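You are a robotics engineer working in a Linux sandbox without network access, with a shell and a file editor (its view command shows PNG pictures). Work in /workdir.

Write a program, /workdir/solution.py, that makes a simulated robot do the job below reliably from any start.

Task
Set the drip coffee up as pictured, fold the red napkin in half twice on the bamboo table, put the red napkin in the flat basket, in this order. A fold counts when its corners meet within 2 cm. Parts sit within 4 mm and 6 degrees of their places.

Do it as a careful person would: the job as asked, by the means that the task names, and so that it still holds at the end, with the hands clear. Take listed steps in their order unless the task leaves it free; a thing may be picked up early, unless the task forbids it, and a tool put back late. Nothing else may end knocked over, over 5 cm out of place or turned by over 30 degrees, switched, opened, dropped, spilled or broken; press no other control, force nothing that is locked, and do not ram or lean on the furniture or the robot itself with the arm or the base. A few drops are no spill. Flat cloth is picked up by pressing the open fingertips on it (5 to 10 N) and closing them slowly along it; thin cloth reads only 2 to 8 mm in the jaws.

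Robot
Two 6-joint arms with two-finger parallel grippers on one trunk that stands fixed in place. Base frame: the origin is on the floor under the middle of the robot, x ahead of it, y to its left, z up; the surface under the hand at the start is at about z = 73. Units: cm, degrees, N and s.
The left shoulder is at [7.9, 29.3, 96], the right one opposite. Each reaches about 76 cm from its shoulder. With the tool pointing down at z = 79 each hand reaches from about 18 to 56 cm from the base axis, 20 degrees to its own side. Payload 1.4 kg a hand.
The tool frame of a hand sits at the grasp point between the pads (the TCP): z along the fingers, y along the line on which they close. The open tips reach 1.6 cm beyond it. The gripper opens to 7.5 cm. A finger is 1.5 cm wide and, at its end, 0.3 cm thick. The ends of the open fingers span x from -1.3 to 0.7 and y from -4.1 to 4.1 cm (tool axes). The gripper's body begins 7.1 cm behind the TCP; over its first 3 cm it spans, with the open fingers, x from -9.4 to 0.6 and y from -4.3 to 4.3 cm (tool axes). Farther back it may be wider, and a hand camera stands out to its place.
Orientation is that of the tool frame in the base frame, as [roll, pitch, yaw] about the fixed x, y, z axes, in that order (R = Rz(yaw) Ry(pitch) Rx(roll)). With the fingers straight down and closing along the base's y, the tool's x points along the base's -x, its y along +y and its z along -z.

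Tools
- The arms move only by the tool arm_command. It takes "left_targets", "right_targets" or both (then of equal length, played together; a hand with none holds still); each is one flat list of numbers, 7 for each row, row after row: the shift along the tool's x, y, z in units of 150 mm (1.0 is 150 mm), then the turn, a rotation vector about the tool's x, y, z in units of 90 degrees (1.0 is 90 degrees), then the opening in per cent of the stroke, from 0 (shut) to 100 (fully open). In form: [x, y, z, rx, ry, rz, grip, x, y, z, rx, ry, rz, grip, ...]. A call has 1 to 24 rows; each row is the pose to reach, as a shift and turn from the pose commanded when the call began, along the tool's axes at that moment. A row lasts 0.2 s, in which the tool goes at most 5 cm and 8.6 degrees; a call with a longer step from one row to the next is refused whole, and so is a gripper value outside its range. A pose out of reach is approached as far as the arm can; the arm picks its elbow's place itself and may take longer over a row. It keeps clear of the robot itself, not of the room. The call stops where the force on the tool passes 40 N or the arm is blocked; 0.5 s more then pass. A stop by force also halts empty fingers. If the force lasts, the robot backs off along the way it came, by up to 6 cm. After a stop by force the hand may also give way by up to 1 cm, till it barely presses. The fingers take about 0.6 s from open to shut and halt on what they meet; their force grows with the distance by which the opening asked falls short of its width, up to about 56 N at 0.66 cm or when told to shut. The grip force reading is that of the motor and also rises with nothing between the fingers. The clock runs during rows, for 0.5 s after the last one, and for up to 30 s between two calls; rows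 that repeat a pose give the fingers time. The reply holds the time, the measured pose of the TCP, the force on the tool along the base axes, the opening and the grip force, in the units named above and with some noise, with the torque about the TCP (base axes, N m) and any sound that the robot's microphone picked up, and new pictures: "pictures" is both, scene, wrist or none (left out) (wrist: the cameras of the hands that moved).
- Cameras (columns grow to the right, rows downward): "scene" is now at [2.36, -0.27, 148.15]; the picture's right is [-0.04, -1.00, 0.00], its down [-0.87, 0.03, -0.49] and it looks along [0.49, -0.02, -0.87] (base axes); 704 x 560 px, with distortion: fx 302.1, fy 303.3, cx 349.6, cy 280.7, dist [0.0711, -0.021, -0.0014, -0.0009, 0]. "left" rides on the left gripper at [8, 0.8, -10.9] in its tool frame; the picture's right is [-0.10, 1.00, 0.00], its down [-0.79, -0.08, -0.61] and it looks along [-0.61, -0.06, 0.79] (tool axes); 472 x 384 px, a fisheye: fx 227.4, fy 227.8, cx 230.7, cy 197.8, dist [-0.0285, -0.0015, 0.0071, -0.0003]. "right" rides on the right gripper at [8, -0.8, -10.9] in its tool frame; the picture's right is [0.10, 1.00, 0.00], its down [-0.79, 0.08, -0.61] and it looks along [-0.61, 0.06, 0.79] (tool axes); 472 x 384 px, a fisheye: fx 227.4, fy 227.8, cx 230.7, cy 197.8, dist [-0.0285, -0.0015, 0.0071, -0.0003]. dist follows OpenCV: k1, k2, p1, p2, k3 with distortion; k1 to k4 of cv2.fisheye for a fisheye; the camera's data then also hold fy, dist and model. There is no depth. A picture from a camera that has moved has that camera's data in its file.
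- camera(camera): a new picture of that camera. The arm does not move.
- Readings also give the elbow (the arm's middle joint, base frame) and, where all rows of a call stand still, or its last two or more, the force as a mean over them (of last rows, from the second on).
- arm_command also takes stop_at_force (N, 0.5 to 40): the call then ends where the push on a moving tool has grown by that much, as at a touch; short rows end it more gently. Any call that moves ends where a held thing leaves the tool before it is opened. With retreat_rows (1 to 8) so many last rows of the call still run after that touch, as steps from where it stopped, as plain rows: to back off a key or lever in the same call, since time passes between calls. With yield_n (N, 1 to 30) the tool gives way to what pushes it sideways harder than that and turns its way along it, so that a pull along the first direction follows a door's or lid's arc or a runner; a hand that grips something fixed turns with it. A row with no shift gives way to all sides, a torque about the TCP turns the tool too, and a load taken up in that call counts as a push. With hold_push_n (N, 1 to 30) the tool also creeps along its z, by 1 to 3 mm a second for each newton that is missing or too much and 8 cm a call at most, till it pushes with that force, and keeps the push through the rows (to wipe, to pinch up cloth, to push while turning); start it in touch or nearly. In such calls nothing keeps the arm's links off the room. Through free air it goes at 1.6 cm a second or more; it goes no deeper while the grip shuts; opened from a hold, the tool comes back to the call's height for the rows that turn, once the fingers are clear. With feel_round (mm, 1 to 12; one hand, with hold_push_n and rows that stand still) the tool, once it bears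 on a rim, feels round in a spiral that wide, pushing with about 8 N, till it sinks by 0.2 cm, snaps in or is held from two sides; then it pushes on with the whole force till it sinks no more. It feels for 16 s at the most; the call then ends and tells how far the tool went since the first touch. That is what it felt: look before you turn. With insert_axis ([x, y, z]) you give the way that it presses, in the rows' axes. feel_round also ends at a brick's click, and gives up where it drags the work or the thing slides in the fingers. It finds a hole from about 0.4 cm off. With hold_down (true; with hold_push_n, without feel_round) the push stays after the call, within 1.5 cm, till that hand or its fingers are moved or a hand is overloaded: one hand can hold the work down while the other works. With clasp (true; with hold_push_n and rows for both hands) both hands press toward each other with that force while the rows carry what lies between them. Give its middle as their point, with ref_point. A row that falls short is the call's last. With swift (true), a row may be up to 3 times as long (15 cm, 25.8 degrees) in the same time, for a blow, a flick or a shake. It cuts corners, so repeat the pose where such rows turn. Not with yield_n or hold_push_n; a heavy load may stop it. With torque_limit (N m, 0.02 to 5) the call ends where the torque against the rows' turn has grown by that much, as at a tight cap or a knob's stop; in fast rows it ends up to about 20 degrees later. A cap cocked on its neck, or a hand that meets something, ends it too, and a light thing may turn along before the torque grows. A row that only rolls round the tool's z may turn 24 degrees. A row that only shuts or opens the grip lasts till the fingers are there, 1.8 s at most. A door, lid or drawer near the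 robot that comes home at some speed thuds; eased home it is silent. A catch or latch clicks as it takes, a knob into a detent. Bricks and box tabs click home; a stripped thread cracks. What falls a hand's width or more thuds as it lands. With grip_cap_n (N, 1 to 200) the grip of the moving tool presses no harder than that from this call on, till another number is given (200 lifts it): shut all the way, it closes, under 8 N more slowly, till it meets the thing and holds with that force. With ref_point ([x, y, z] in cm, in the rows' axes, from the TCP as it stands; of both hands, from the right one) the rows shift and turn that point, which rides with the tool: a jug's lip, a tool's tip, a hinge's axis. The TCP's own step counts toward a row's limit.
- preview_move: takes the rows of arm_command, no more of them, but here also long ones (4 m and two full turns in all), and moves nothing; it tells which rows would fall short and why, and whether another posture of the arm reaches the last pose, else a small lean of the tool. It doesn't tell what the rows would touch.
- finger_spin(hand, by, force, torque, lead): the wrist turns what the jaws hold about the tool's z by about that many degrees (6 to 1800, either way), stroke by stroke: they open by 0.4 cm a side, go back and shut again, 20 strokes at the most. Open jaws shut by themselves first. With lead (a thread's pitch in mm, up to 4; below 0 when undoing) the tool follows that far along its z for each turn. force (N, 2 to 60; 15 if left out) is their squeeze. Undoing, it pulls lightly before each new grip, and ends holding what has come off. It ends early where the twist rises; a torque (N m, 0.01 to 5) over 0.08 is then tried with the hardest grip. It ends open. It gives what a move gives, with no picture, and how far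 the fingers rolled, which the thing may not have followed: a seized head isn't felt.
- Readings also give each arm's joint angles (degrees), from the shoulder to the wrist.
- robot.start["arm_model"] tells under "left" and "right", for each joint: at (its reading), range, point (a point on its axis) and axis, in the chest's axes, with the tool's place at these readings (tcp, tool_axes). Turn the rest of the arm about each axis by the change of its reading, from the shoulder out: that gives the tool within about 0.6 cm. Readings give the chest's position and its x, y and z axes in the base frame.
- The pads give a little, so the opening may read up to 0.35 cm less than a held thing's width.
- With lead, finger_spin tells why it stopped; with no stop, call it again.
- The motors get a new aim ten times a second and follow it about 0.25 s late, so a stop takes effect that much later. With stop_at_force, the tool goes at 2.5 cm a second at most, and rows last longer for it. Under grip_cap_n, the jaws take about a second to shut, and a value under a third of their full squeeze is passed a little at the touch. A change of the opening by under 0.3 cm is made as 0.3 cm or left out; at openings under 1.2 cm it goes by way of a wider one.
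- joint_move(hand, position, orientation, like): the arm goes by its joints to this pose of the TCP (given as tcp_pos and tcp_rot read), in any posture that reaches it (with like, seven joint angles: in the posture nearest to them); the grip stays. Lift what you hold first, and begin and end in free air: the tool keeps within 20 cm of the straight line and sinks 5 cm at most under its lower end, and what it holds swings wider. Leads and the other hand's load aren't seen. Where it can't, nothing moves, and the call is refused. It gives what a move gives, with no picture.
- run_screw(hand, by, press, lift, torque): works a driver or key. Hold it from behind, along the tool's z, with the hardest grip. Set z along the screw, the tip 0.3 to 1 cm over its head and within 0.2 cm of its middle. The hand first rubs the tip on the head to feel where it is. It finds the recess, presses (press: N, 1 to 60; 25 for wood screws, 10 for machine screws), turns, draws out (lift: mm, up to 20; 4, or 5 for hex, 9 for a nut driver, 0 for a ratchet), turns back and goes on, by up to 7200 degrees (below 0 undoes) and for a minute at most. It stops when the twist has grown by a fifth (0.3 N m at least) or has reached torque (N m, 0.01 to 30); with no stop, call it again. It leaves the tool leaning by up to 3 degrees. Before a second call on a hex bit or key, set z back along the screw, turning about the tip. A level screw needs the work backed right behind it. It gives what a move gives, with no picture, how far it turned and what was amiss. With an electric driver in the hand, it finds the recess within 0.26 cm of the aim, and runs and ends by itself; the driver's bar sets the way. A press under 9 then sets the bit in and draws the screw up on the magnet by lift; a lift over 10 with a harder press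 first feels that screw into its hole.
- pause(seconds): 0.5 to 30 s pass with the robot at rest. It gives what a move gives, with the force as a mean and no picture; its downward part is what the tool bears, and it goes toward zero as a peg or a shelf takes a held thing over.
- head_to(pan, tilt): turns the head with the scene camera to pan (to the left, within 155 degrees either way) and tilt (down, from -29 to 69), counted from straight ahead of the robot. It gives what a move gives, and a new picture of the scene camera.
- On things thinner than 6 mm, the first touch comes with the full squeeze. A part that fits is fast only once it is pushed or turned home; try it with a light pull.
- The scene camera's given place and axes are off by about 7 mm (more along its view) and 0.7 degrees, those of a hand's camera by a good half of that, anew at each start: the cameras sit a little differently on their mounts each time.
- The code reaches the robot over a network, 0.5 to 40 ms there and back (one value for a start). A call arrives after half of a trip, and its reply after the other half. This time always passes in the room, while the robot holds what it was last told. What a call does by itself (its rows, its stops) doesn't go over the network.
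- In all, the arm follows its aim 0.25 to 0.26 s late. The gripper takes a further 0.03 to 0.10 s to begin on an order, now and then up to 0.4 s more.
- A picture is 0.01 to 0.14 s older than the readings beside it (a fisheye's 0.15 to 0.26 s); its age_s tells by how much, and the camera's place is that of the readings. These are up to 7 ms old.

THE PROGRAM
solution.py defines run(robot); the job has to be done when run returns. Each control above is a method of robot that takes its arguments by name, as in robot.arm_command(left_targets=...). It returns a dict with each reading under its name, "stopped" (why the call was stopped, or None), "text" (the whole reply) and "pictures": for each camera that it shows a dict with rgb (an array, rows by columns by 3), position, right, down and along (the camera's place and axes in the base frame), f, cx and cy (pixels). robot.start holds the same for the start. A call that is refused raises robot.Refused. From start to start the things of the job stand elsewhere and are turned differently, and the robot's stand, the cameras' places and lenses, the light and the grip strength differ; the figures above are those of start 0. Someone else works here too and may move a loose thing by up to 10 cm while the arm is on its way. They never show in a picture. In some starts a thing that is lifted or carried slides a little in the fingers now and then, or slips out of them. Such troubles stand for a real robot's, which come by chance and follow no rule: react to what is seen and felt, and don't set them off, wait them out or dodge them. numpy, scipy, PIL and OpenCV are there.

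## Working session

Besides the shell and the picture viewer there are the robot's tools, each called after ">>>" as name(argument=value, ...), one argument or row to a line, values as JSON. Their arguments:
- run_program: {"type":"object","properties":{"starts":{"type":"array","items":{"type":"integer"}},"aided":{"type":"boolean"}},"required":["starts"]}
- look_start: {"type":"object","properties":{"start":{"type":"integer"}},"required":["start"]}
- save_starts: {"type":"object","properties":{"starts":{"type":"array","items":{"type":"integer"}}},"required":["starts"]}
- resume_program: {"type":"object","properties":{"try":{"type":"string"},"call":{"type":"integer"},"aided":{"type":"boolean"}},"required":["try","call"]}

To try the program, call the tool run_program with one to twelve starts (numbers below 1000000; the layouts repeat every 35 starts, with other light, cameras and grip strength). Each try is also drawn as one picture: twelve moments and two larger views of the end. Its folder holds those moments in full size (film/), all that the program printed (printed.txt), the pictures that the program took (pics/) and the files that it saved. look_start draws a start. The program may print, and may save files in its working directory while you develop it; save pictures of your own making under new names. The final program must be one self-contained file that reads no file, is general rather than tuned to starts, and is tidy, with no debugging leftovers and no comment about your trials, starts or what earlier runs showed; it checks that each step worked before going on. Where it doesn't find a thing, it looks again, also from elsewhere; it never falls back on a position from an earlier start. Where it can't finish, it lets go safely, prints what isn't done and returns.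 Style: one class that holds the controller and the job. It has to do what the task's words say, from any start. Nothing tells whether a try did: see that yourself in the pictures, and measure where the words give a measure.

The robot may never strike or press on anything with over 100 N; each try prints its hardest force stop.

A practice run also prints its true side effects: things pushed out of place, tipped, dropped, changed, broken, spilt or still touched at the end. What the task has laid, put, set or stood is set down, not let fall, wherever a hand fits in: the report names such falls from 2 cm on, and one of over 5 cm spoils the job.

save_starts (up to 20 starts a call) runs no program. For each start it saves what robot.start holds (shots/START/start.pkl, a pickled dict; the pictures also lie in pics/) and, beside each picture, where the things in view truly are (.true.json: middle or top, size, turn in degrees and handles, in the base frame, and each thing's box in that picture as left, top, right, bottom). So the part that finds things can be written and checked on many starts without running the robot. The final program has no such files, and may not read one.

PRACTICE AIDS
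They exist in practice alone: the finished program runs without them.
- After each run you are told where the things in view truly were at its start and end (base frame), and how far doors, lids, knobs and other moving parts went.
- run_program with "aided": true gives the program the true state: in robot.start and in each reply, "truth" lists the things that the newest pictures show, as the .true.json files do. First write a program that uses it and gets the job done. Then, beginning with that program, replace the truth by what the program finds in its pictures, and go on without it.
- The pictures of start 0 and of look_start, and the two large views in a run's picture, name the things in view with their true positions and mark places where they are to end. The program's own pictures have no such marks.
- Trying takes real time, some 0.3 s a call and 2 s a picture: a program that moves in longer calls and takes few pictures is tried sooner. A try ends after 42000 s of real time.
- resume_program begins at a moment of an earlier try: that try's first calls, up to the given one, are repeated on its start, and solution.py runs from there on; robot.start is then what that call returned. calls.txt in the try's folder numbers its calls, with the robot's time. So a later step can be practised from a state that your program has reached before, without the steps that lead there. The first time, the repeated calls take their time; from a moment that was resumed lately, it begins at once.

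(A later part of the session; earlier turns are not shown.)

>>> run_program(
  starts=[1330,1331,1333,1334,1336,1339,1340,1341,1343,1344,1345,1349],
  aided=true,
)

```text
start 1330: the program ran to its end; ended at 143 s after 28 calls; force stops 0; side effects: none; picture: runs/055_start1330/film.png
truly, at the start (base frame, cm): coffee server middle [54.8, -5.6, 73.9], turned -92.0 degrees; small tumbler middle [38.6, 1.0, 76.9], turned -78.0 degrees; phin cup middle [31.9, -9.8, 76.0], turned -90.0 degrees; phin press middle [29.8, 2.6, 75.0], turned -76.0 degrees; phin lid middle [42.6, -7.6, 74.5], turned -97.0 degrees; milk pot middle [32.0, -17.5, 75.3], turned -90.0 degrees; small tea cup middle [42.6, -16.1, 75.1], turned -94.0 degrees; red napkin middle [46.7, 19.9, 73.0], its own corners [[30.3, 34.8, 73.1], [31.8, 4.6, 73.1], [62.1, 5.6, 73.1], [60.6, 35.8, 73.1]], 100% lying open; bamboo table top [60.0, 36.5, 73.0], turned -90.0 degrees; guest basket top [43.6, -31.4, 73.4], turned -91.0 degrees; flat basket middle [43.6, -31.4, 74.2], turned -91.0 degrees
truly, at the end (base frame, cm): coffee server middle [54.8, -5.6, 73.9], turned -92.0 degrees; small tumbler middle [38.6, 1.0, 76.9], turned -78.0 degrees; phin cup middle [31.9, -9.7, 76.2], turned 151.0 degrees; phin press middle [29.8, 2.6, 75.0], turned -76.0 degrees; phin lid middle [42.6, -7.6, 74.5], turned -97.0 degrees; milk pot middle [32.0, -17.5, 75.3], turned -90.0 degrees; small tea cup middle [42.6, -16.1, 75.1], turned -94.0 degrees; red napkin middle [46.7, 19.9, 73.0], its own corners [[30.3, 34.8, 73.1], [31.8, 4.6, 73.1], [62.1, 5.6, 73.1], [60.6, 35.8, 73.1]], 100% lying open; bamboo table top [60.0, 36.5, 73.0], turned -90.0 degrees; guest basket top [43.6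, -31.4, 73.4], turned -91.0 degrees; flat basket middle [43.6, -31.4, 74.2], turned -91.0 degrees; coffee leaflet middle [77.1, -5.3, 86.3], turned -90.0 degrees

start 1331: the program ran to its end; ended at 24 s after 8 calls; force stops 0; side effects: none; picture: runs/055_start1331/film.png
truly, at the start (base frame, cm): coffee server middle [61.7, -20.1, 73.9], turned -80.0 degrees; small tumbler middle [44.4, -10.0, 76.9], turned -99.0 degrees; phin cup middle [39.4, -19.6, 76.0], turned -87.0 degrees; phin press middle [34.0, -7.3, 75.0], turned -93.0 degrees; phin lid middle [48.2, -19.2, 74.5], turned -87.0 degrees; milk pot middle [39.4, -28.5, 75.3], turned -84.0 degrees; small tea cup middle [48.8, -27.9, 75.1], turned -84.0 degrees; red napkin middle [52.0, 11.3, 73.0], its own corners [[34.8, 25.3, 73.1], [38.0, -4.8, 73.1], [68.2, -2.1, 73.1], [65.0, 27.9, 73.1]], 100% lying open; bamboo table top [65.0, 26.5, 73.0], turned -90.0 degrees; guest basket top [48.1, -43.2, 73.4], turned -91.0 degrees; flat basket middle [48.1, -43.2, 74.2], turned -91.0 degrees
truly, at the end (base frame, cm): coffee server middle [61.7, -20.1, 73.9], turned -80.0 degrees; small tumbler middle [40.2, -10.4, 76.9], turned -97.0 degrees; phin cup middle [39.4, -19.6, 76.0], turned -87.0 degrees; phin press middle [34.0, -7.3, 75.0], turned -93.0 degrees; phin lid middle [48.2, -19.2, 74.5], turned -87.0 degrees; milk pot middle [39.4, -28.5, 75.3], turned -84.0 degrees; small tea cup middle [48.8, -27.9, 75.1], turned -84.0 degrees; red napkin middle [52.0, 11.3, 73.0], its own corners [[34.8, 25.3, 73.1], [38.0, -4.8, 73.1], [68.2, -2.1, 73.1], [65.0, 27.9, 73.1]], 100% lying open; bamboo table top [65.0, 26.5, 73.0], turned -90.0 degrees; guest basket top [48.1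, -43.2, 73.4], turned -91.0 degrees; coffee leaflet middle [82.5, -12.6, 86.3], turned -91.0 degrees; flat basket middle [48.1, -43.2, 74.2], turned -91.0 degrees

start 1333: the program ran to its end; ended at 98 s after 36 calls; force stops 0; side effects: none; picture: runs/055_start1333/film.png
truly, at the start (base frame, cm): coffee server middle [61.6, -13.7, 73.9], turned -80.0 degrees; small tumbler middle [47.4, -5.9, 76.9], turned -63.0 degrees; phin cup middle [37.1, -13.2, 76.0], turned -85.0 degrees; phin press middle [37.7, -2.9, 75.0], turned -145.0 degrees; phin lid middle [47.8, -14.0, 74.5], turned -90.0 degrees; milk pot middle [37.3, -22.0, 75.3], turned -95.0 degrees; small tea cup middle [46.6, -21.5, 75.1], turned -89.0 degrees; red napkin middle [50.1, 17.5, 73.0], its own corners [[33.8, 32.6, 73.1], [35.1, 2.3, 73.1], [65.4, 3.0, 73.1], [64.1, 33.3, 73.1]], 100% lying open; bamboo table top [65.0, 31.5, 73.0], turned -90.0 degrees; guest basket top [53.9, -37.5, 73.4], turned -92.0 degrees; flat basket middle [53.9, -37.5, 74.2], turned -92.0 degrees
truly, at the end (base frame, cm): coffee server middle [61.6, -13.7, 73.9], turned -80.0 degrees; small tumbler middle [47.4, -5.9, 76.9], turned -63.0 degrees; phin cup middle [39.4, -19.5, 76.1], turned -82.0 degrees; phin press middle [37.7, -2.9, 75.0], turned -145.0 degrees; phin lid middle [47.8, -14.0, 74.5], turned -90.0 degrees; milk pot middle [36.6, -30.6, 75.3], turned 53.0 degrees; small tea cup middle [46.6, -21.5, 75.1], turned -89.0 degrees; red napkin middle [50.1, 17.5, 73.0], its own corners [[33.8, 32.6, 73.1], [35.1, 2.3, 73.1], [65.4, 3.0, 73.1], [64.1, 33.3, 73.1]], 100% lying open; bamboo table top [65.0, 31.5, 73.0], turned -90.0 degrees; guest basket top [53.9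, -37.5, 73.4], turned -92.0 degrees; flat basket middle [53.9, -37.5, 74.2], turned -92.0 degrees

start 1334: the program ran to its end; ended at 104 s after 37 calls; force stops 0; side effects: none; picture: runs/055_start1334/film.png
truly, at the start (base frame, cm): coffee server middle [67.0, -5.0, 73.9], turned -83.0 degrees; small tumbler middle [49.6, 0.9, 76.9], turned -119.0 degrees; phin cup middle [35.8, -8.9, 76.0], turned -84.0 degrees; phin press middle [35.9, 2.1, 75.0], turned 147.0 degrees; phin lid middle [45.2, -8.7, 74.5], turned -99.0 degrees; milk pot middle [37.9, -18.1, 75.3], turned -101.0 degrees; small tea cup middle [51.5, -17.3, 75.1], turned -69.0 degrees; red napkin middle [51.0, 21.7, 73.0], its own corners [[36.0, 38.0, 73.1], [34.8, 7.8, 73.1], [65.1, 6.0, 73.1], [66.3, 36.2, 73.1]], 100% lying open; bamboo table top [65.0, 36.5, 73.0], turned -90.0 degrees; guest basket top [45.9, -33.4, 73.4], turned -85.0 degrees; flat basket middle [45.9, -33.4, 74.2], turned -85.0 degrees
truly, at the end (base frame, cm): coffee server middle [67.0, -5.0, 73.9], turned -83.0 degrees; small tumbler middle [49.6, 0.9, 76.9], turned -119.0 degrees; phin cup middle [36.6, -4.9, 76.1], turned -85.0 degrees; phin press middle [35.9, 2.1, 75.0], turned 147.0 degrees; phin lid middle [45.2, -8.7, 74.5], turned -99.0 degrees; milk pot middle [37.9, -18.1, 75.3], turned -101.0 degrees; small tea cup middle [48.4, -15.1, 75.1], turned -68.0 degrees; red napkin middle [51.0, 21.7, 73.0], its own corners [[36.0, 38.0, 73.1], [34.8, 7.8, 73.1], [65.1, 6.0, 73.1], [66.3, 36.2, 73.1]], 100% lying open; bamboo table top [65.0, 36.5, 73.0], turned -90.0 degrees; guest basket top [45.9, -33.4, 73.4], turned -85.0 degrees; flat basket middle [45.9, -33.4,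 74.2], turned -85.0 degrees; coffee leaflet middle [87.1, -10.8, 86.3], turned -93.0 degrees

start 1336: the program ran to its end; ended at 230 s after 87 calls; force stops 0; side effects: guest glass is still touched; picture: runs/055_start1336/film.png
truly, at the start (base frame, cm): coffee server middle [56.1, -22.8, 73.9], turned -94.0 degrees; small tumbler middle [38.5, -13.8, 76.9], turned -152.0 degrees; phin cup middle [31.0, -23.6, 76.0], turned -172.0 degrees; phin press middle [29.7, -13.2, 75.0], turned -174.0 degrees; phin lid middle [42.5, -23.5, 74.5], turned -86.0 degrees; milk pot middle [33.9, -31.6, 75.3], turned -95.0 degrees; small tea cup middle [42.5, -32.3, 75.1], turned -91.0 degrees; red napkin middle [45.2, 7.6, 73.0], its own corners [[29.3, 23.1, 73.1], [29.8, -7.2, 73.1], [60.2, -7.3, 73.1], [59.6, 23.0, 73.1]], 100% lying open; bamboo table top [60.0, 21.5, 73.0], turned -90.0 degrees; guest basket top [42.6, -47.4, 73.4], turned -85.0 degrees; flat basket middle [42.6, -47.4, 74.2], turned -85.0 degrees; coffee leaflet middle [75.3, -23.4, 86.3], turned -90.0 degrees
truly, at the end (base frame, cm): coffee server middle [56.1, -22.8, 73.9], turned -94.0 degrees; small tumbler middle [39.1, -14.3, 77.4], turned 166.0 degrees; phin cup middle [31.0, -23.6, 76.0], turned -172.0 degrees; phin press middle [29.7, -13.2, 75.0], turned -174.0 degrees; phin lid middle [42.4, -23.5, 74.5], turned -86.0 degrees; milk pot middle [33.9, -31.6, 75.3], turned -95.0 degrees; small tea cup middle [41.6, -30.4, 75.1], turned 109.0 degrees; red napkin middle [45.2, 7.6, 73.0], its own corners [[29.3, 23.1, 73.1], [29.8, -7.2, 73.1], [60.2, -7.3, 73.1], [59.6, 23.0, 73.1]], 100% lying open; bamboo table top [60.0, 21.5, 73.0], turned -90.0 degrees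; guest basket top [42.6, -47.4, 73.4], turned -85.0 degrees; flat basket middle [42.6, -47.4, 74.2], turned -85.0 degrees; coffee leaflet middle [75.3, -23.4, 86.3], turned -90.0 degrees; teal t-shirt middle [51.6, 50.5, 73.2], its own corners (two of the hem, then the upper outer ends) [[29.7, 32.3, 73.2], [27.3, 65.5, 73.2], [61.3, 76.5, 73.3], [64.8, 26.2, 73.3]], the middle of its top edge [71.8, 52.0, 73.2], 100% lying open

start 1339: the program ran to its end; ended at 186 s after 68 calls; force stops 0; side effects: none; picture: runs/055_start1339/film.png
truly, at the start (base frame, cm): coffee server middle [64.5, -24.0, 73.9], turned -90.0 degrees; small tumbler middle [50.0, -13.8, 76.9], turned -97.0 degrees; phin cup middle [43.4, -23.8, 76.0], turned -170.0 degrees; phin press middle [40.1, -12.7, 75.0], turned -91.0 degrees; phin lid middle [52.5, -22.0, 74.5], turned -80.0 degrees; milk pot middle [40.1, -34.0, 75.3], turned -90.0 degrees; small tea cup middle [51.0, -32.2, 75.1], turned -83.0 degrees; red napkin middle [53.2, 6.3, 73.0], its own corners [[39.0, 23.4, 73.1], [36.3, -6.7, 73.1], [66.5, -10.1, 73.1], [69.2, 20.0, 73.1]], 100% lying open; bamboo table top [70.0, 21.5, 73.0], turned -90.0 degrees; guest basket top [54.0, -48.4, 73.4], turned -94.0 degrees; flat basket middle [54.0, -48.4, 74.2], turned -94.0 degrees
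truly, at the end (base frame, cm): coffee server middle [64.5, -24.0, 73.9], turned -90.0 degrees; small tumbler middle [51.4, -12.3, 76.9], turned -103.0 degrees; phin cup middle [43.4, -23.8, 76.0], turned -170.0 degrees; phin press middle [40.1, -12.7, 75.0], turned -91.0 degrees; phin lid middle [52.5, -22.0, 74.5], turned -80.0 degrees; milk pot middle [39.2, -36.9, 75.3], turned 83.0 degrees; small tea cup middle [51.0, -32.2, 75.1], turned -83.0 degrees; red napkin middle [53.2, 6.3, 73.0], its own corners [[39.0, 23.4, 73.1], [36.3, -6.8, 73.1], [66.4, -10.1, 73.1], [69.2, 20.0, 73.1]], 100% lying open; bamboo table top [70.0, 21.5, 73.0], turned -90.0 degrees; guest basket top [54.0, -48.4, 73.4], turned -94.0 degrees; flat basket middle [54.0, -48.4, 74.2], turned -94.0 degrees

start 1340: the program ran to its end; ended at 194 s after 67 calls; force stops 0; side effects: none; picture: runs/055_start1340/film.png
truly, at the start (base frame, cm): coffee server middle [65.5, -5.9, 73.9], turned -104.0 degrees; small tumbler middle [48.7, 1.6, 76.9], turned -78.0 degrees; phin cup middle [37.9, -9.3, 76.0], turned -79.0 degrees; phin press middle [35.5, 0.6, 75.0], turned -106.0 degrees; phin lid middle [47.7, -9.4, 74.5], turned -79.0 degrees; milk pot middle [38.7, -17.6, 75.3], turned -77.0 degrees; small tea cup middle [47.5, -17.5, 75.1], turned -91.0 degrees; red napkin middle [48.2, 22.8, 73.0], its own corners [[32.7, 38.7, 73.1], [32.4, 8.4, 73.1], [62.8, 7.6, 73.1], [63.0, 37.8, 73.1]], 100% lying open; bamboo table top [65.0, 36.5, 73.0], turned -90.0 degrees; guest basket top [45.8, -32.6, 73.4], turned -92.0 degrees; flat basket middle [45.8, -32.6, 74.2], turned -92.0 degrees
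truly, at the end (base frame, cm): coffee server middle [65.5, -5.9, 73.9], turned -104.0 degrees; small tumbler middle [47.1, 0.3, 76.9], turned -50.0 degrees; phin cup middle [37.9, -9.3, 76.0], turned -79.0 degrees; phin press middle [35.5, 0.6, 75.0], turned -106.0 degrees; phin lid middle [47.7, -9.4, 74.5], turned -79.0 degrees; milk pot middle [38.7, -17.6, 75.3], turned -77.0 degrees; small tea cup middle [46.5, -17.8, 75.1], turned -87.0 degrees; red napkin middle [48.2, 22.8, 73.0], its own corners [[32.7, 38.7, 73.1], [32.4, 8.4, 73.1], [62.8, 7.6, 73.1], [63.0, 37.8, 73.1]], 100% lying open; bamboo table top [65.0, 36.5, 73.0], turned -90.0 degrees; guest basket top [45.8, -32.6, 73.4], turned -92.0 degrees; flat basket middle [45.8, -32.6, 74.2], turned -92.0 degrees; coffee leaflet middle [87.1, -7.5, 86.3], turned -95.0 degrees

start 1341: the program ran to its end; ended at 235 s after 75 calls; force stops 0; side effects: none; picture: runs/055_start1341/film.png
truly, at the start (base frame, cm): coffee server middle [55.7, -7.2, 73.9], turned -81.0 degrees; small tumbler middle [39.8, 2.0, 76.9], turned -88.0 degrees; phin cup middle [32.8, -9.4, 76.0], turned -80.0 degrees; phin press middle [29.4, -0.6, 75.0], turned -110.0 degrees; phin lid middle [42.9, -6.5, 74.5], turned -86.0 degrees; milk pot middle [31.7, -18.1, 75.3], turned -116.0 degrees; small tea cup middle [42.1, -16.9, 75.1], turned -23.0 degrees; red napkin middle [42.7, 22.7, 73.0], its own corners [[27.7, 39.0, 73.1], [26.5, 8.8, 73.1], [56.8, 7.0, 73.1], [58.0, 37.2, 73.1]], 100% lying open; bamboo table top [60.0, 36.5, 73.0], turned -90.0 degrees; guest basket top [41.9, -32.8, 73.4], turned -88.0 degrees; flat basket middle [41.9, -32.8, 74.2], turned -88.0 degrees
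truly, at the end (base frame, cm): coffee server middle [55.7, -7.2, 73.9], turned -81.0 degrees; small tumbler middle [39.8, 2.0, 76.9], turned -88.0 degrees; phin cup middle [32.4, -8.0, 76.2], turned 99.0 degrees; phin press middle [29.4, -0.6, 75.0], turned -110.0 degrees; phin lid middle [42.9, -6.5, 74.5], turned -86.0 degrees; milk pot middle [31.7, -18.1, 75.3], turned -116.0 degrees; small tea cup middle [42.1, -16.9, 75.1], turned -23.0 degrees; red napkin middle [42.7, 22.7, 73.0], its own corners [[27.7, 39.0, 73.1], [26.5, 8.8, 73.1], [56.8, 7.0, 73.1], [58.0, 37.2, 73.1]], 100% lying open; bamboo table top [60.0, 36.5, 73.0], turned -90.0 degrees; guest basket top [41.9, -32.8, 73.4], turned -88.0 degrees; flat basket middle [41.9, -32.8, 74.2], turned -88.0 degrees

start 1343: the program ran to its end; ended at 190 s after 67 calls; force stops 0; side effects: none; picture: runs/055_start1343/film.png
truly, at the start (base frame, cm): coffee server middle [58.0, -4.6, 73.9], turned -87.0 degrees; small tumbler middle [45.4, 7.3, 76.9], turned -88.0 degrees; phin cup middle [35.3, -3.7, 76.0], turned -54.0 degrees; phin press middle [37.1, 6.1, 75.0], turned -14.0 degrees; phin lid middle [45.4, -2.5, 74.5], turned -7.0 degrees; milk pot middle [35.6, -14.9, 75.3], turned -109.0 degrees; small tea cup middle [45.6, -11.2, 75.1], turned -87.0 degrees; red napkin middle [50.1, 25.9, 73.0], its own corners [[34.5, 41.8, 73.1], [34.3, 11.5, 73.1], [64.7, 10.7, 73.1], [64.9, 41.0, 73.1]], 100% lying open; bamboo table top [65.0, 41.5, 73.0], turned -90.0 degrees; guest basket top [50.0, -29.1, 73.4], turned -90.0 degrees; flat basket middle [50.0, -29.1, 74.2], turned -90.0 degrees
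truly, at the end (base frame, cm): coffee server middle [58.0, -4.6, 73.9], turned -87.0 degrees; small tumbler middle [33.2, -39.6, 76.9], turned -160.0 degrees; phin cup middle [34.4, -4.9, 76.1], turned -74.0 degrees; phin press middle [37.1, 6.1, 75.0], turned -14.0 degrees; phin lid middle [45.4, -2.5, 74.5], turned -7.0 degrees; milk pot middle [37.1, -15.5, 75.3], turned -161.0 degrees; small tea cup middle [45.6, -11.2, 75.1], turned -87.0 degrees; red napkin middle [50.1, 25.9, 73.0], its own corners [[34.5, 41.8, 73.1], [34.3, 11.5, 73.1], [64.7, 10.7, 73.1], [64.9, 41.0, 73.1]], 100% lying open; bamboo table top [65.0, 41.5, 73.0], turned -90.0 degrees; guest basket top [50.0, -29.1, 73.4], turned -90.0 degrees; flat basket middle [50.0, -29.1, 74.2], turned -90.0 degrees

start 1344: the program ran to its end; ended at 171 s after 61 calls; force stops 0; side effects: none; picture: runs/055_start1344/film.png
truly, at the start (base frame, cm): coffee server middle [59.5, -14.0, 73.9], turned -90.0 degrees; small tumbler middle [47.9, -6.4, 76.9], turned 82.0 degrees; phin cup middle [37.0, -13.8, 76.0], turned -106.0 degrees; phin press middle [39.7, -3.8, 75.0], turned -106.0 degrees; phin lid middle [47.8, -14.0, 74.5], turned -90.0 degrees; milk pot middle [32.9, -24.3, 75.3], turned 123.0 degrees; small tea cup middle [48.2, -22.9, 75.1], turned -89.0 degrees; red napkin middle [51.4, 17.6, 73.0], its own corners [[36.3, 33.9, 73.1], [35.2, 3.6, 73.1], [65.6, 2.0, 73.1], [66.6, 32.2, 73.1]], 100% lying open; bamboo table top [65.0, 31.5, 73.0], turned -90.0 degrees; guest basket top [51.1, -37.7, 73.4], turned -93.0 degrees; flat basket middle [51.1, -37.7, 74.2], turned -93.0 degrees
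truly, at the end (base frame, cm): coffee server middle [59.5, -14.0, 73.9], turned -90.0 degrees; small tumbler middle [35.5, -36.9, 76.9], turned 75.0 degrees; phin cup middle [36.4, -14.5, 76.1], turned -125.0 degrees; phin press middle [39.7, -3.8, 75.0], turned -106.0 degrees; phin lid middle [47.8, -14.0, 74.5], turned -90.0 degrees; milk pot middle [32.9, -24.3, 75.3], turned 123.0 degrees; small tea cup middle [37.9, -23.8, 75.1], turned -110.0 degrees; red napkin middle [51.4, 17.6, 73.0], its own corners [[36.3, 33.9, 73.1], [35.2, 3.6, 73.1], [65.5, 2.0, 73.1], [66.6, 32.2, 73.1]], 100% lying open; bamboo table top [65.0, 31.5, 73.0], turned -90.0 degrees; guest basket top [51.1, -37.7, 73.4], turned -93.0 degrees; flat basket middle [51.1, -37.7, 74.2], turned -93.0 degrees; coffee leaflet middle [78.0, -21.7, 86.3], turned -88.0 degrees

start 1345: the program ran to its end; ended at 234 s after 73 calls; force stops 0; side effects: none; picture: runs/055_start1345/film.png
truly, at the start (base frame, cm): coffee server middle [60.5, -4.2, 73.9], turned -93.0 degrees; small tumbler middle [46.1, 2.3, 76.9], turned -93.0 degrees; phin cup middle [39.2, -11.0, 76.0], turned -93.0 degrees; phin press middle [36.3, 1.3, 75.0], turned 102.0 degrees; phin lid middle [47.9, -9.7, 74.5], turned -95.0 degrees; milk pot middle [34.5, -19.6, 75.3], turned 103.0 degrees; small tea cup middle [48.1, -17.6, 75.1], turned -88.0 degrees; red napkin middle [48.2, 20.6, 73.0], its own corners [[32.3, 36.0, 73.1], [32.8, 5.8, 73.1], [63.2, 5.8, 73.1], [62.6, 36.0, 73.1]], 100% lying open; bamboo table top [65.0, 36.5, 73.0], turned -90.0 degrees; guest basket top [54.9, -32.8, 73.4], turned -88.0 degrees; flat basket middle [54.9, -32.8, 74.2], turned -88.0 degrees
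truly, at the end (base frame, cm): coffee server middle [60.5, -4.2, 73.9], turned -93.0 degrees; small tumbler middle [46.1, 2.3, 76.9], turned -93.0 degrees; phin cup middle [34.5, -15.8, 76.2], turned 171.0 degrees; phin press middle [36.3, 1.3, 75.0], turned 102.0 degrees; phin lid middle [47.9, -9.7, 74.5], turned -95.0 degrees; milk pot middle [34.9, -40.3, 75.3], turned 1.0 degrees; small tea cup middle [48.1, -17.6, 75.1], turned -88.0 degrees; red napkin middle [48.2, 20.6, 73.0], its own corners [[32.3, 36.0, 73.1], [32.8, 5.8, 73.1], [63.2, 5.8, 73.1], [62.6, 36.0, 73.1]], 100% lying open; bamboo table top [65.0, 36.5, 73.0], turned -90.0 degrees; guest basket top [54.9, -32.8, 73.4], turned -88.0 degrees; flat basket middle [54.9, -32.8, 74.2], turned -88.0 degrees

start 1349: the program ran to its end; ended at 231 s after 67 calls; force stops 0; side effects: none; picture: runs/055_start1349/film.png
truly, at the start (base frame, cm): coffee server middle [62.2, -14.0, 73.9], turned -91.0 degrees; small tumbler middle [39.5, -4.5, 76.9], turned -81.0 degrees; phin cup middle [32.7, -13.3, 76.0], turned -90.0 degrees; phin press middle [32.1, -2.3, 75.0], turned -88.0 degrees; phin lid middle [41.9, -13.2, 74.5], turned -58.0 degrees; milk pot middle [31.1, -21.8, 75.3], turned 26.0 degrees; small tea cup middle [41.9, -22.9, 75.1], turned -97.0 degrees; red napkin middle [46.3, 16.5, 73.0], its own corners [[29.4, 30.9, 73.1], [31.9, 0.7, 73.1], [62.2, 2.7, 73.1], [59.7, 32.8, 73.1]], 100% lying open; bamboo table top [60.0, 31.5, 73.0], turned -90.0 degrees; guest basket top [41.0, -37.3, 73.4], turned -90.0 degrees; flat basket middle [41.0, -37.3, 74.2], turned -90.0 degrees
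truly, at the end (base frame, cm): coffee server middle [62.2, -14.0, 73.9], turned -91.0 degrees; small tumbler middle [39.5, -4.5, 76.9], turned -81.0 degrees; phin cup middle [33.0, -11.3, 76.2], turned 21.0 degrees; phin press middle [32.1, -2.4, 75.0], turned -88.0 degrees; phin lid middle [41.9, -13.2, 74.5], turned -58.0 degrees; milk pot middle [34.3, -22.3, 75.3], turned 129.0 degrees; small tea cup middle [41.9, -22.9, 75.1], turned -97.0 degrees; red napkin middle [46.3, 16.5, 73.0], its own corners [[29.4, 30.9, 73.1], [31.9, 0.7, 73.1], [62.2, 2.7, 73.1], [59.7, 32.8, 73.1]], 100% lying open; bamboo table top [60.0, 31.5, 73.0], turned -90.0 degrees; guest basket top [41.0, -37.3, 73.4], turned -90.0 degrees; flat basket middle [41.0, -37.3, 74.2], turned -90.0 degrees; teal t-shirt middle [51.6, 60.5, 73.2], its own corners (two of the hem, then the upper outer ends) [[29.7, 42.3, 73.2], [27.3, 75.5, 73.2], [61.3, 86.5, 73.3], [64.8, 36.2, 73.3]], the middle of its top edge [71.8, 62.0, 73.2], 100% lying open
```

```bash
cd /workdir && for d in runs/055_*; do echo "== $d"; grep -E '^@|^>>|Error|Trace' $d/out.txt | cut -c1-200; done
```

```text
== runs/055_start1330
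@ TOPPLED phin t33
@ FOUND phin obs 4 true [31.9, -9.7, 76.2] tilt 100 top -119.0 | belief [ 32.1  -10.58  76.05] tilt 180 top 50
>> the phin is not where it seemed to have fallen
@ FOUND phin obs 7 true [31.9, -9.7, 76.2] tilt 100 top -119.0 | belief [ 31.36 -10.48  76.05] tilt 180 top -149
>> the phin is not where it seemed to have fallen
@ FOUND phin obs 10 true [31.9, -9.7, 76.2] tilt 100 top -119.0 | belief [ 31.34 -10.48  76.05] tilt 180 top 90
>> the phin is not where it seemed to have fallen
@ FOUND phin obs 13 true [31.9, -9.7, 76.2] tilt 100 top -119.0 | belief [ 31.21 -10.48  76.05] tilt 180 top 156
>> the phin is not where it seemed to have fallen
@ DONE phin t143 true [31.9, -9.7, 76.2] tilt 100 top -119.0 | belief [ 31.39 -10.23  76.34] tilt 99 top -108
== runs/055_start1331
>> topple tumbler the tumbler has been moved
>> topple pot the arm did not get to where it was sent
== runs/055_start1333
@ TOPPLED pot t30
@ FOUND pot obs 4 true [37.4, -25.0, 75.1] tilt 89 top 22.0 | belief [ 37.21 -25.24  74.96] tilt 88 top -163
@ inspect False pot obs 6 t46 true [37.4, -25.0, 75.1] tilt 89 top 22.0 | belief [ 36.88 -25.23  74.89] tilt 88 top -161
@ turn_up None pot obs 16 t78 true [36.6, -30.6, 75.3] tilt 0 top 143.0 | belief [ 35.9  -31.3   75.32] tilt 1 top 114
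@ inspect True pot obs 18 t90 true [36.6, -30.6, 75.3] tilt 0 top 143.0 | belief [ 35.88 -31.29  75.3 ] tilt 0 top 111
@ DONE pot t90 true [36.6, -30.6, 75.3] tilt 0 top 143.0 | belief [ 35.88 -31.29  75.3 ] tilt 0 top 111
>> topple phin the phin has been moved
== runs/055_start1334
>> topple phin the phin has been moved
@ TOPPLED tea t41
@ FOUND tea obs 6 true [51.3, -17.6, 75.2] tilt 86 top 42.0 | belief [ 50.23 -17.32  75.09] tilt 80 top -132
@ inspect False tea obs 8 t61 true [51.3, -17.6, 75.2] tilt 86 top 42.0 | belief [ 49.98 -17.49  75.14] tilt 80 top -129
@ turn_up None tea obs 18 t92 true [48.4, -15.1, 75.1] tilt 0 top 22.0 | belief [ 47.09 -15.36  75.1 ] tilt 1 top 45
@ inspect True tea obs 20 t104 true [48.4, -15.1, 75.1] tilt 0 top 22.0 | belief [ 47.09 -15.35  75.1 ] tilt 0 top -159
@ DONE tea t104 true [48.4, -15.1, 75.1] tilt 0 top 22.0 | belief [ 47.09 -15.35  75.1 ] tilt 0 top -159
== runs/055_start1336
@ TOPPLED tea t36
@ FOUND tea obs 4 true [41.6, -30.2, 75.1] tilt 72 top -145.0 | belief [ 39.96 -29.62  75.1 ] tilt 0 top 180
@ inspect False tea obs 6 t51 true [41.6, -30.2, 75.1] tilt 72 top -145.0 | belief [ 42.09 -30.34  74.72] tilt 80 top 163
@ turn_up None tea obs 16 t80 true [41.7, -30.2, 75.1] tilt 72 top -158.0 | belief [ 42.16 -30.49  74.93] tilt 76 top 151
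@ inspect False tea obs 18 t89 true [41.7, -30.2, 75.1] tilt 72 top -158.0 | belief [ 42.02 -30.5   75.33] tilt 80 top 149
@ turn_up None tea obs 28 t120 true [41.6, -30.4, 75.1] tilt 0 top -161.0 | belief [ 42.21 -30.84  75.02] tilt 1 top 98
@ inspect True tea obs 30 t127 true [41.6, -30.4, 75.1] tilt 0 top -161.0 | belief [ 42.21 -30.81  75.1 ] tilt 0 top 117
@ DONE tea t127 true [41.6, -30.4, 75.1] tilt 0 top -161.0 | belief [ 42.21 -30.81  75.1 ] tilt 0 top 117
@ TOPPLED tumbler t148
@ FOUND tumbler obs 34 true [42.5, -15.4, 75.6] tilt 87 top -4.0 | belief [ 43.85 -15.58  75.6 ] tilt 88 top 174
@ inspect False tumbler obs 36 t166 true [42.5, -15.4, 75.6] tilt 87 top -4.0 | belief [ 43.33 -15.81  75.52] tilt 88 top -1
@ turn_up None tumbler obs 46 t197 true [39.3, -14.2, 75.6] tilt 87 top -94.0 | belief [ 40.13 -14.52  75.61] tilt 88 top -91
@ inspect False tumbler obs 48 t206 true [39.3, -14.2, 75.6] tilt 87 top -94.0 | belief [ 40.21 -14.52  75.39] tilt 88 top -92
Traceback (most recent call last):
>> yboardInterrupt('cap')
== runs/055_start1339
@ TOPPLED tumbler t34
@ FOUND tumbler obs 4 true [51.5, -12.7, 75.6] tilt 87 top -129.0 | belief [ 51.26 -13.12  75.6 ] tilt 88 top -132
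@ inspect False tumbler obs 6 t52 true [51.5, -12.7, 75.6] tilt 87 top -129.0 | belief [ 50.54 -12.91  75.47] tilt 88 top -132
@ turn_up None tumbler obs 16 t84 true [51.4, -12.3, 76.9] tilt 0 top -13.0 | belief [ 50.37 -12.56  76.89] tilt 1 top 126
>> the arm did not get to where it was sent
@ FOUND tumbler obs 17 true [51.4, -12.3, 76.9] tilt 0 top -13.0 | belief [ 50.43 -12.45  76.9 ] tilt 0 top 101
@ inspect True tumbler obs 19 t105 true [51.4, -12.3, 76.9] tilt 0 top -13.0 | belief [ 50.38 -12.54  76.9 ] tilt 0 top 125
@ DONE tumbler t105 true [51.4, -12.3, 76.9] tilt 0 top -13.0 | belief [ 50.38 -12.54  76.9 ] tilt 0 top 125
@ TOPPLED pot t126
@ FOUND pot obs 23 true [38.9, -36.7, 75.1] tilt 89 top 52.0 | belief [ 37.76 -36.93  74.97] tilt 88 top -127
@ inspect False pot obs 25 t142 true [38.9, -36.7, 75.1] tilt 89 top 52.0 | belief [ 37.82 -36.77  74.89] tilt 88 top -130
@ turn_up None pot obs 35 t178 true [39.2, -36.9, 75.3] tilt 0 top 173.0 | belief [ 37.99 -37.13  75.27] tilt 0 top -132
@ inspect True pot obs 37 t186 true [39.2, -36.9, 75.3] tilt 0 top 173.0 | belief [ 37.92 -37.03  75.31] tilt 0 top -170
@ DONE pot t186 true [39.2, -36.9, 75.3] tilt 0 top 173.0 | belief [ 37.92 -37.03  75.31] tilt 0 top -170
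== runs/055_start1340
@ TOPPLED tea t34
@ FOUND tea obs 4 true [47.5, -17.3, 75.1] tilt 72 top -57.0 | belief [ 47.12 -16.3   75.1 ] tilt 0 top -99
@ inspect False tea obs 6 t50 true [47.5, -17.3, 75.1] tilt 72 top -57.0 | belief [ 47.61 -16.71  75.11] tilt 80 top -58
@ turn_up None tea obs 16 t84 true [46.5, -17.8, 75.1] tilt 0 top 3.0 | belief [ 46.11 -17.34  75.11] tilt 1 top 117
@ inspect True tea obs 18 t93 true [46.5, -17.8, 75.1] tilt 0 top 3.0 | belief [ 46.15 -17.29  75.1 ] tilt 0 top 150
@ DONE tea t93 true [46.5, -17.8, 75.1] tilt 0 top 3.0 | belief [ 46.15 -17.29  75.1 ] tilt 0 top 150
@ TOPPLED tumbler t114
@ FOUND tumbler obs 22 true [48.0, 5.6, 75.6] tilt 87 top 147.0 | belief [47.08  6.47 75.62] tilt 88 top -16
@ inspect False tumbler obs 24 t136 true [48.0, 5.6, 75.6] tilt 87 top 147.0 | belief [47.25  6.2  75.48] tilt 88 top 156
@ turn_up None tumbler obs 34 t176 true [47.1, 0.3, 76.9] tilt 0 top 40.0 | belief [46.29  0.85 76.89] tilt 1 top -84
@ inspect True tumbler obs 36 t194 true [47.1, 0.3, 76.9] tilt 0 top 40.0 | belief [46.29  0.84 76.9 ] tilt 0 top 82
@ DONE tumbler t194 true [47.1, 0.3, 76.9] tilt 0 top 40.0 | belief [46.29  0.84 76.9 ] tilt 0 top 82
== runs/055_start1341
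>> topple pot no topple plan
@ TOPPLED phin t34
@ FOUND phin obs 4 true [32.2, -7.6, 76.2] tilt 100 top -167.0 | belief [32.44 -7.58 76.26] tilt 99 top -147
@ inspect False phin obs 6 t59 true [32.2, -7.6, 76.2] tilt 100 top -167.0 | belief [32.82 -7.78 76.1 ] tilt 99 top -149
@ turn_up None phin obs 16 t100 true [32.4, -7.9, 76.2] tilt 100 top -169.0 | belief [32.85 -7.87 76.23] tilt 100 top -150
@ inspect False phin obs 18 t119 true [32.4, -7.9, 76.2] tilt 100 top -169.0 | belief [32.88 -7.9  76.16] tilt 99 top -151
@ turn_up None phin obs 28 t159 true [32.3, -7.9, 76.2] tilt 100 top -170.0 | belief [32.83 -7.88 76.23] tilt 100 top -150
@ inspect False phin obs 30 t178 true [32.3, -7.9, 76.2] tilt 100 top -170.0 | belief [32.84 -7.95 76.14] tilt 99 top -150
@ turn_up None phin obs 40 t216 true [32.4, -8.0, 76.2] tilt 100 top -171.0 | belief [32.93 -7.99 76.22] tilt 100 top -151
Traceback (most recent call last):
>> yboardInterrupt('cap')
== runs/055_start1343
@ TOPPLED tumbler t32
@ FOUND tumbler obs 4 true [42.5, 11.5, 75.6] tilt 87 top -75.0 | belief [41.38 12.56 75.62] tilt 88 top 107
@ inspect False tumbler obs 6 t53 true [42.5, 11.5, 75.6] tilt 87 top -75.0 | belief [41.99 12.11 75.7 ] tilt 88 top -73
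@ turn_up None tumbler obs 18 t101 true [33.2, -39.6, 76.9] tilt 0 top -70.0 | belief [ 33.27 -39.36  76.9 ] tilt 1 top 59
@ inspect True tumbler obs 20 t112 true [33.2, -39.6, 76.9] tilt 0 top -70.0 | belief [ 33.09 -39.31  76.91] tilt 0 top -85
@ DONE tumbler t112 true [33.2, -39.6, 76.9] tilt 0 top -70.0 | belief [ 33.09 -39.31  76.91] tilt 0 top -85
@ TOPPLED pot t132
@ FOUND pot obs 24 true [38.2, -15.6, 75.1] tilt 89 top -43.0 | belief [ 37.94 -15.24  74.98] tilt 88 top -41
@ inspect False pot obs 26 t149 true [38.2, -15.6, 75.1] tilt 89 top -43.0 | belief [ 37.83 -14.99  74.88] tilt 88 top -40
@ turn_up None pot obs 36 t182 true [37.1, -15.5, 75.3] tilt 0 top -71.0 | belief [ 36.57 -14.99  75.48] tilt 3 top 175
@ inspect True pot obs 38 t190 true [37.1, -15.5, 75.3] tilt 0 top -71.0 | belief [ 36.73 -15.03  75.31] tilt 0 top 41
@ DONE pot t190 true [37.1, -15.5, 75.3] tilt 0 top -71.0 | belief [ 36.73 -15.03  75.31] tilt 0 top 41
== runs/055_start1344
@ TOPPLED tea t29
@ FOUND tea obs 3 true [43.9, -20.9, 75.1] tilt 72 top 10.0 | belief [ 43.28 -20.87  75.15] tilt 80 top 27
@ inspect False tea obs 5 t47 true [43.9, -20.9, 75.1] tilt 72 top 10.0 | belief [ 43.48 -20.68  74.91] tilt 80 top 28
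@ turn_up None tea obs 15 t78 true [38.3, -22.7, 75.1] tilt 0 top -13.0 | belief [ 37.53 -22.58  75.14] tilt 1 top -54
@ inspect True tea obs 17 t88 true [38.3, -22.7, 75.1] tilt 0 top -13.0 | belief [ 37.51 -22.52  75.1 ] tilt 0 top -138
@ DONE tea t88 true [38.3, -22.7, 75.1] tilt 0 top -13.0 | belief [ 37.51 -22.52  75.1 ] tilt 0 top -138
@ TOPPLED tumbler t108
@ FOUND tumbler obs 22 true [47.0, -3.1, 75.6] tilt 87 top 102.0 | belief [46.06 -3.1  75.61] tilt 88 top -86
@ inspect False tumbler obs 24 t130 true [47.0, -3.1, 75.6] tilt 87 top 102.0 | belief [46.5  -3.16 75.52] tilt 88 top -87
@ turn_up None tumbler obs 34 t161 true [35.5, -36.9, 76.9] tilt 0 top 165.0 | belief [ 34.54 -36.72  76.91] tilt 1 top 29
@ inspect True tumbler obs 36 t171 true [35.5, -36.9, 76.9] tilt 0 top 165.0 | belief [ 34.47 -36.74  76.9 ] tilt 0 top 178
@ DONE tumbler t171 true [35.5, -36.9, 76.9] tilt 0 top 165.0 | belief [ 34.47 -36.74  76.9 ] tilt 0 top 178
== runs/055_start1345
@ TOPPLED pot t33
@ FOUND pot obs 3 true [40.3, -20.8, 75.0] tilt 89 top 93.0 | belief [ 40.61 -20.9   74.99] tilt 88 top -90
@ inspect False pot obs 5 t51 true [40.3, -20.8, 75.0] tilt 89 top 93.0 | belief [ 40.64 -20.63  75.06] tilt 88 top -88
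@ turn_up None pot obs 15 t84 true [34.9, -40.3, 75.3] tilt 0 top 91.0 | belief [ 35.27 -40.1   75.44] tilt 1 top 15
@ inspect True pot obs 17 t95 true [34.9, -40.3, 75.3] tilt 0 top 91.0 | belief [ 35.26 -40.02  75.3 ] tilt 0 top -24
@ DONE pot t95 true [34.9, -40.3, 75.3] tilt 0 top 91.0 | belief [ 35.26 -40.02  75.3 ] tilt 0 top -24
@ TOPPLED phin t116
@ FOUND phin obs 21 true [39.8, -13.9, 76.2] tilt 100 top -59.0 | belief [ 40.17 -14.05  77.31] tilt 44 top -75
@ inspect False phin obs 23 t142 true [39.8, -13.9, 76.2] tilt 100 top -59.0 | belief [ 40.42 -13.71  76.22] tilt 99 top -49
@ turn_up None phin obs 34 t187 true [34.5, -15.8, 76.2] tilt 100 top -99.0 | belief [ 35.15 -15.66  76.27] tilt 100 top -89
@ inspect False phin obs 36 t206 true [34.5, -15.8, 76.2] tilt 100 top -99.0 | belief [ 35.42 -15.46  75.91] tilt 99 top -91
>> the phin has been moved
@ FOUND phin obs 39 true [34.5, -15.8, 76.2] tilt 100 top -99.0 | belief [ 34.85 -16.02  77.36] tilt 44 top 153
Traceback (most recent call last):
>> yboardInterrupt('cap')
== runs/055_start1349
@ TOPPLED pot t35
@ FOUND pot obs 4 true [32.4, -22.4, 75.1] tilt 89 top -112.0 | belief [ 31.92 -22.19  74.98] tilt 88 top 64
@ inspect False pot obs 6 t52 true [32.4, -22.4, 75.1] tilt 89 top -112.0 | belief [ 31.28 -22.37  74.95] tilt 88 top -114
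@ turn_up None pot obs 18 t86 true [34.3, -22.3, 75.3] tilt 0 top -141.0 | belief [ 32.97 -22.44  75.36] tilt 0 top 49
@ inspect True pot obs 20 t95 true [34.3, -22.3, 75.3] tilt 0 top -141.0 | belief [ 32.99 -22.43  75.31] tilt 0 top 120
@ DONE pot t95 true [34.3, -22.3, 75.3] tilt 0 top -141.0 | belief [ 32.99 -22.43  75.31] tilt 0 top 120
@ TOPPLED phin t120
@ FOUND phin obs 24 true [33.0, -11.3, 76.2] tilt 100 top 111.0 | belief [ 30.75 -11.27  77.32] tilt 44 top 140
@ inspect False phin obs 26 t143 true [33.0, -11.3, 76.2] tilt 100 top 111.0 | belief [ 31.43 -11.47  76.24] tilt 99 top 128
>> the phin has been moved
@ FOUND phin obs 29 true [33.0, -11.3, 76.2] tilt 100 top 111.0 | belief [ 30.73 -11.26  77.32] tilt 44 top 140
@ inspect False phin obs 31 t177 true [33.0, -11.3, 76.2] tilt 100 top 111.0 | belief [ 31.43 -11.42  76.22] tilt 99 top 129
>> the phin has been moved
@ FOUND phin obs 34 true [33.0, -11.3, 76.2] tilt 100 top 111.0 | belief [ 30.73 -11.29  77.32] tilt 44 top 140
@ inspect False phin obs 36 t213 true [33.0, -11.3, 76.2] tilt 100 top 111.0 | belief [ 31.44 -11.4   76.17] tilt 99 top 128
>> the phin has been moved
Traceback (most recent call last):
>> yboardInterrupt('cap')
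```

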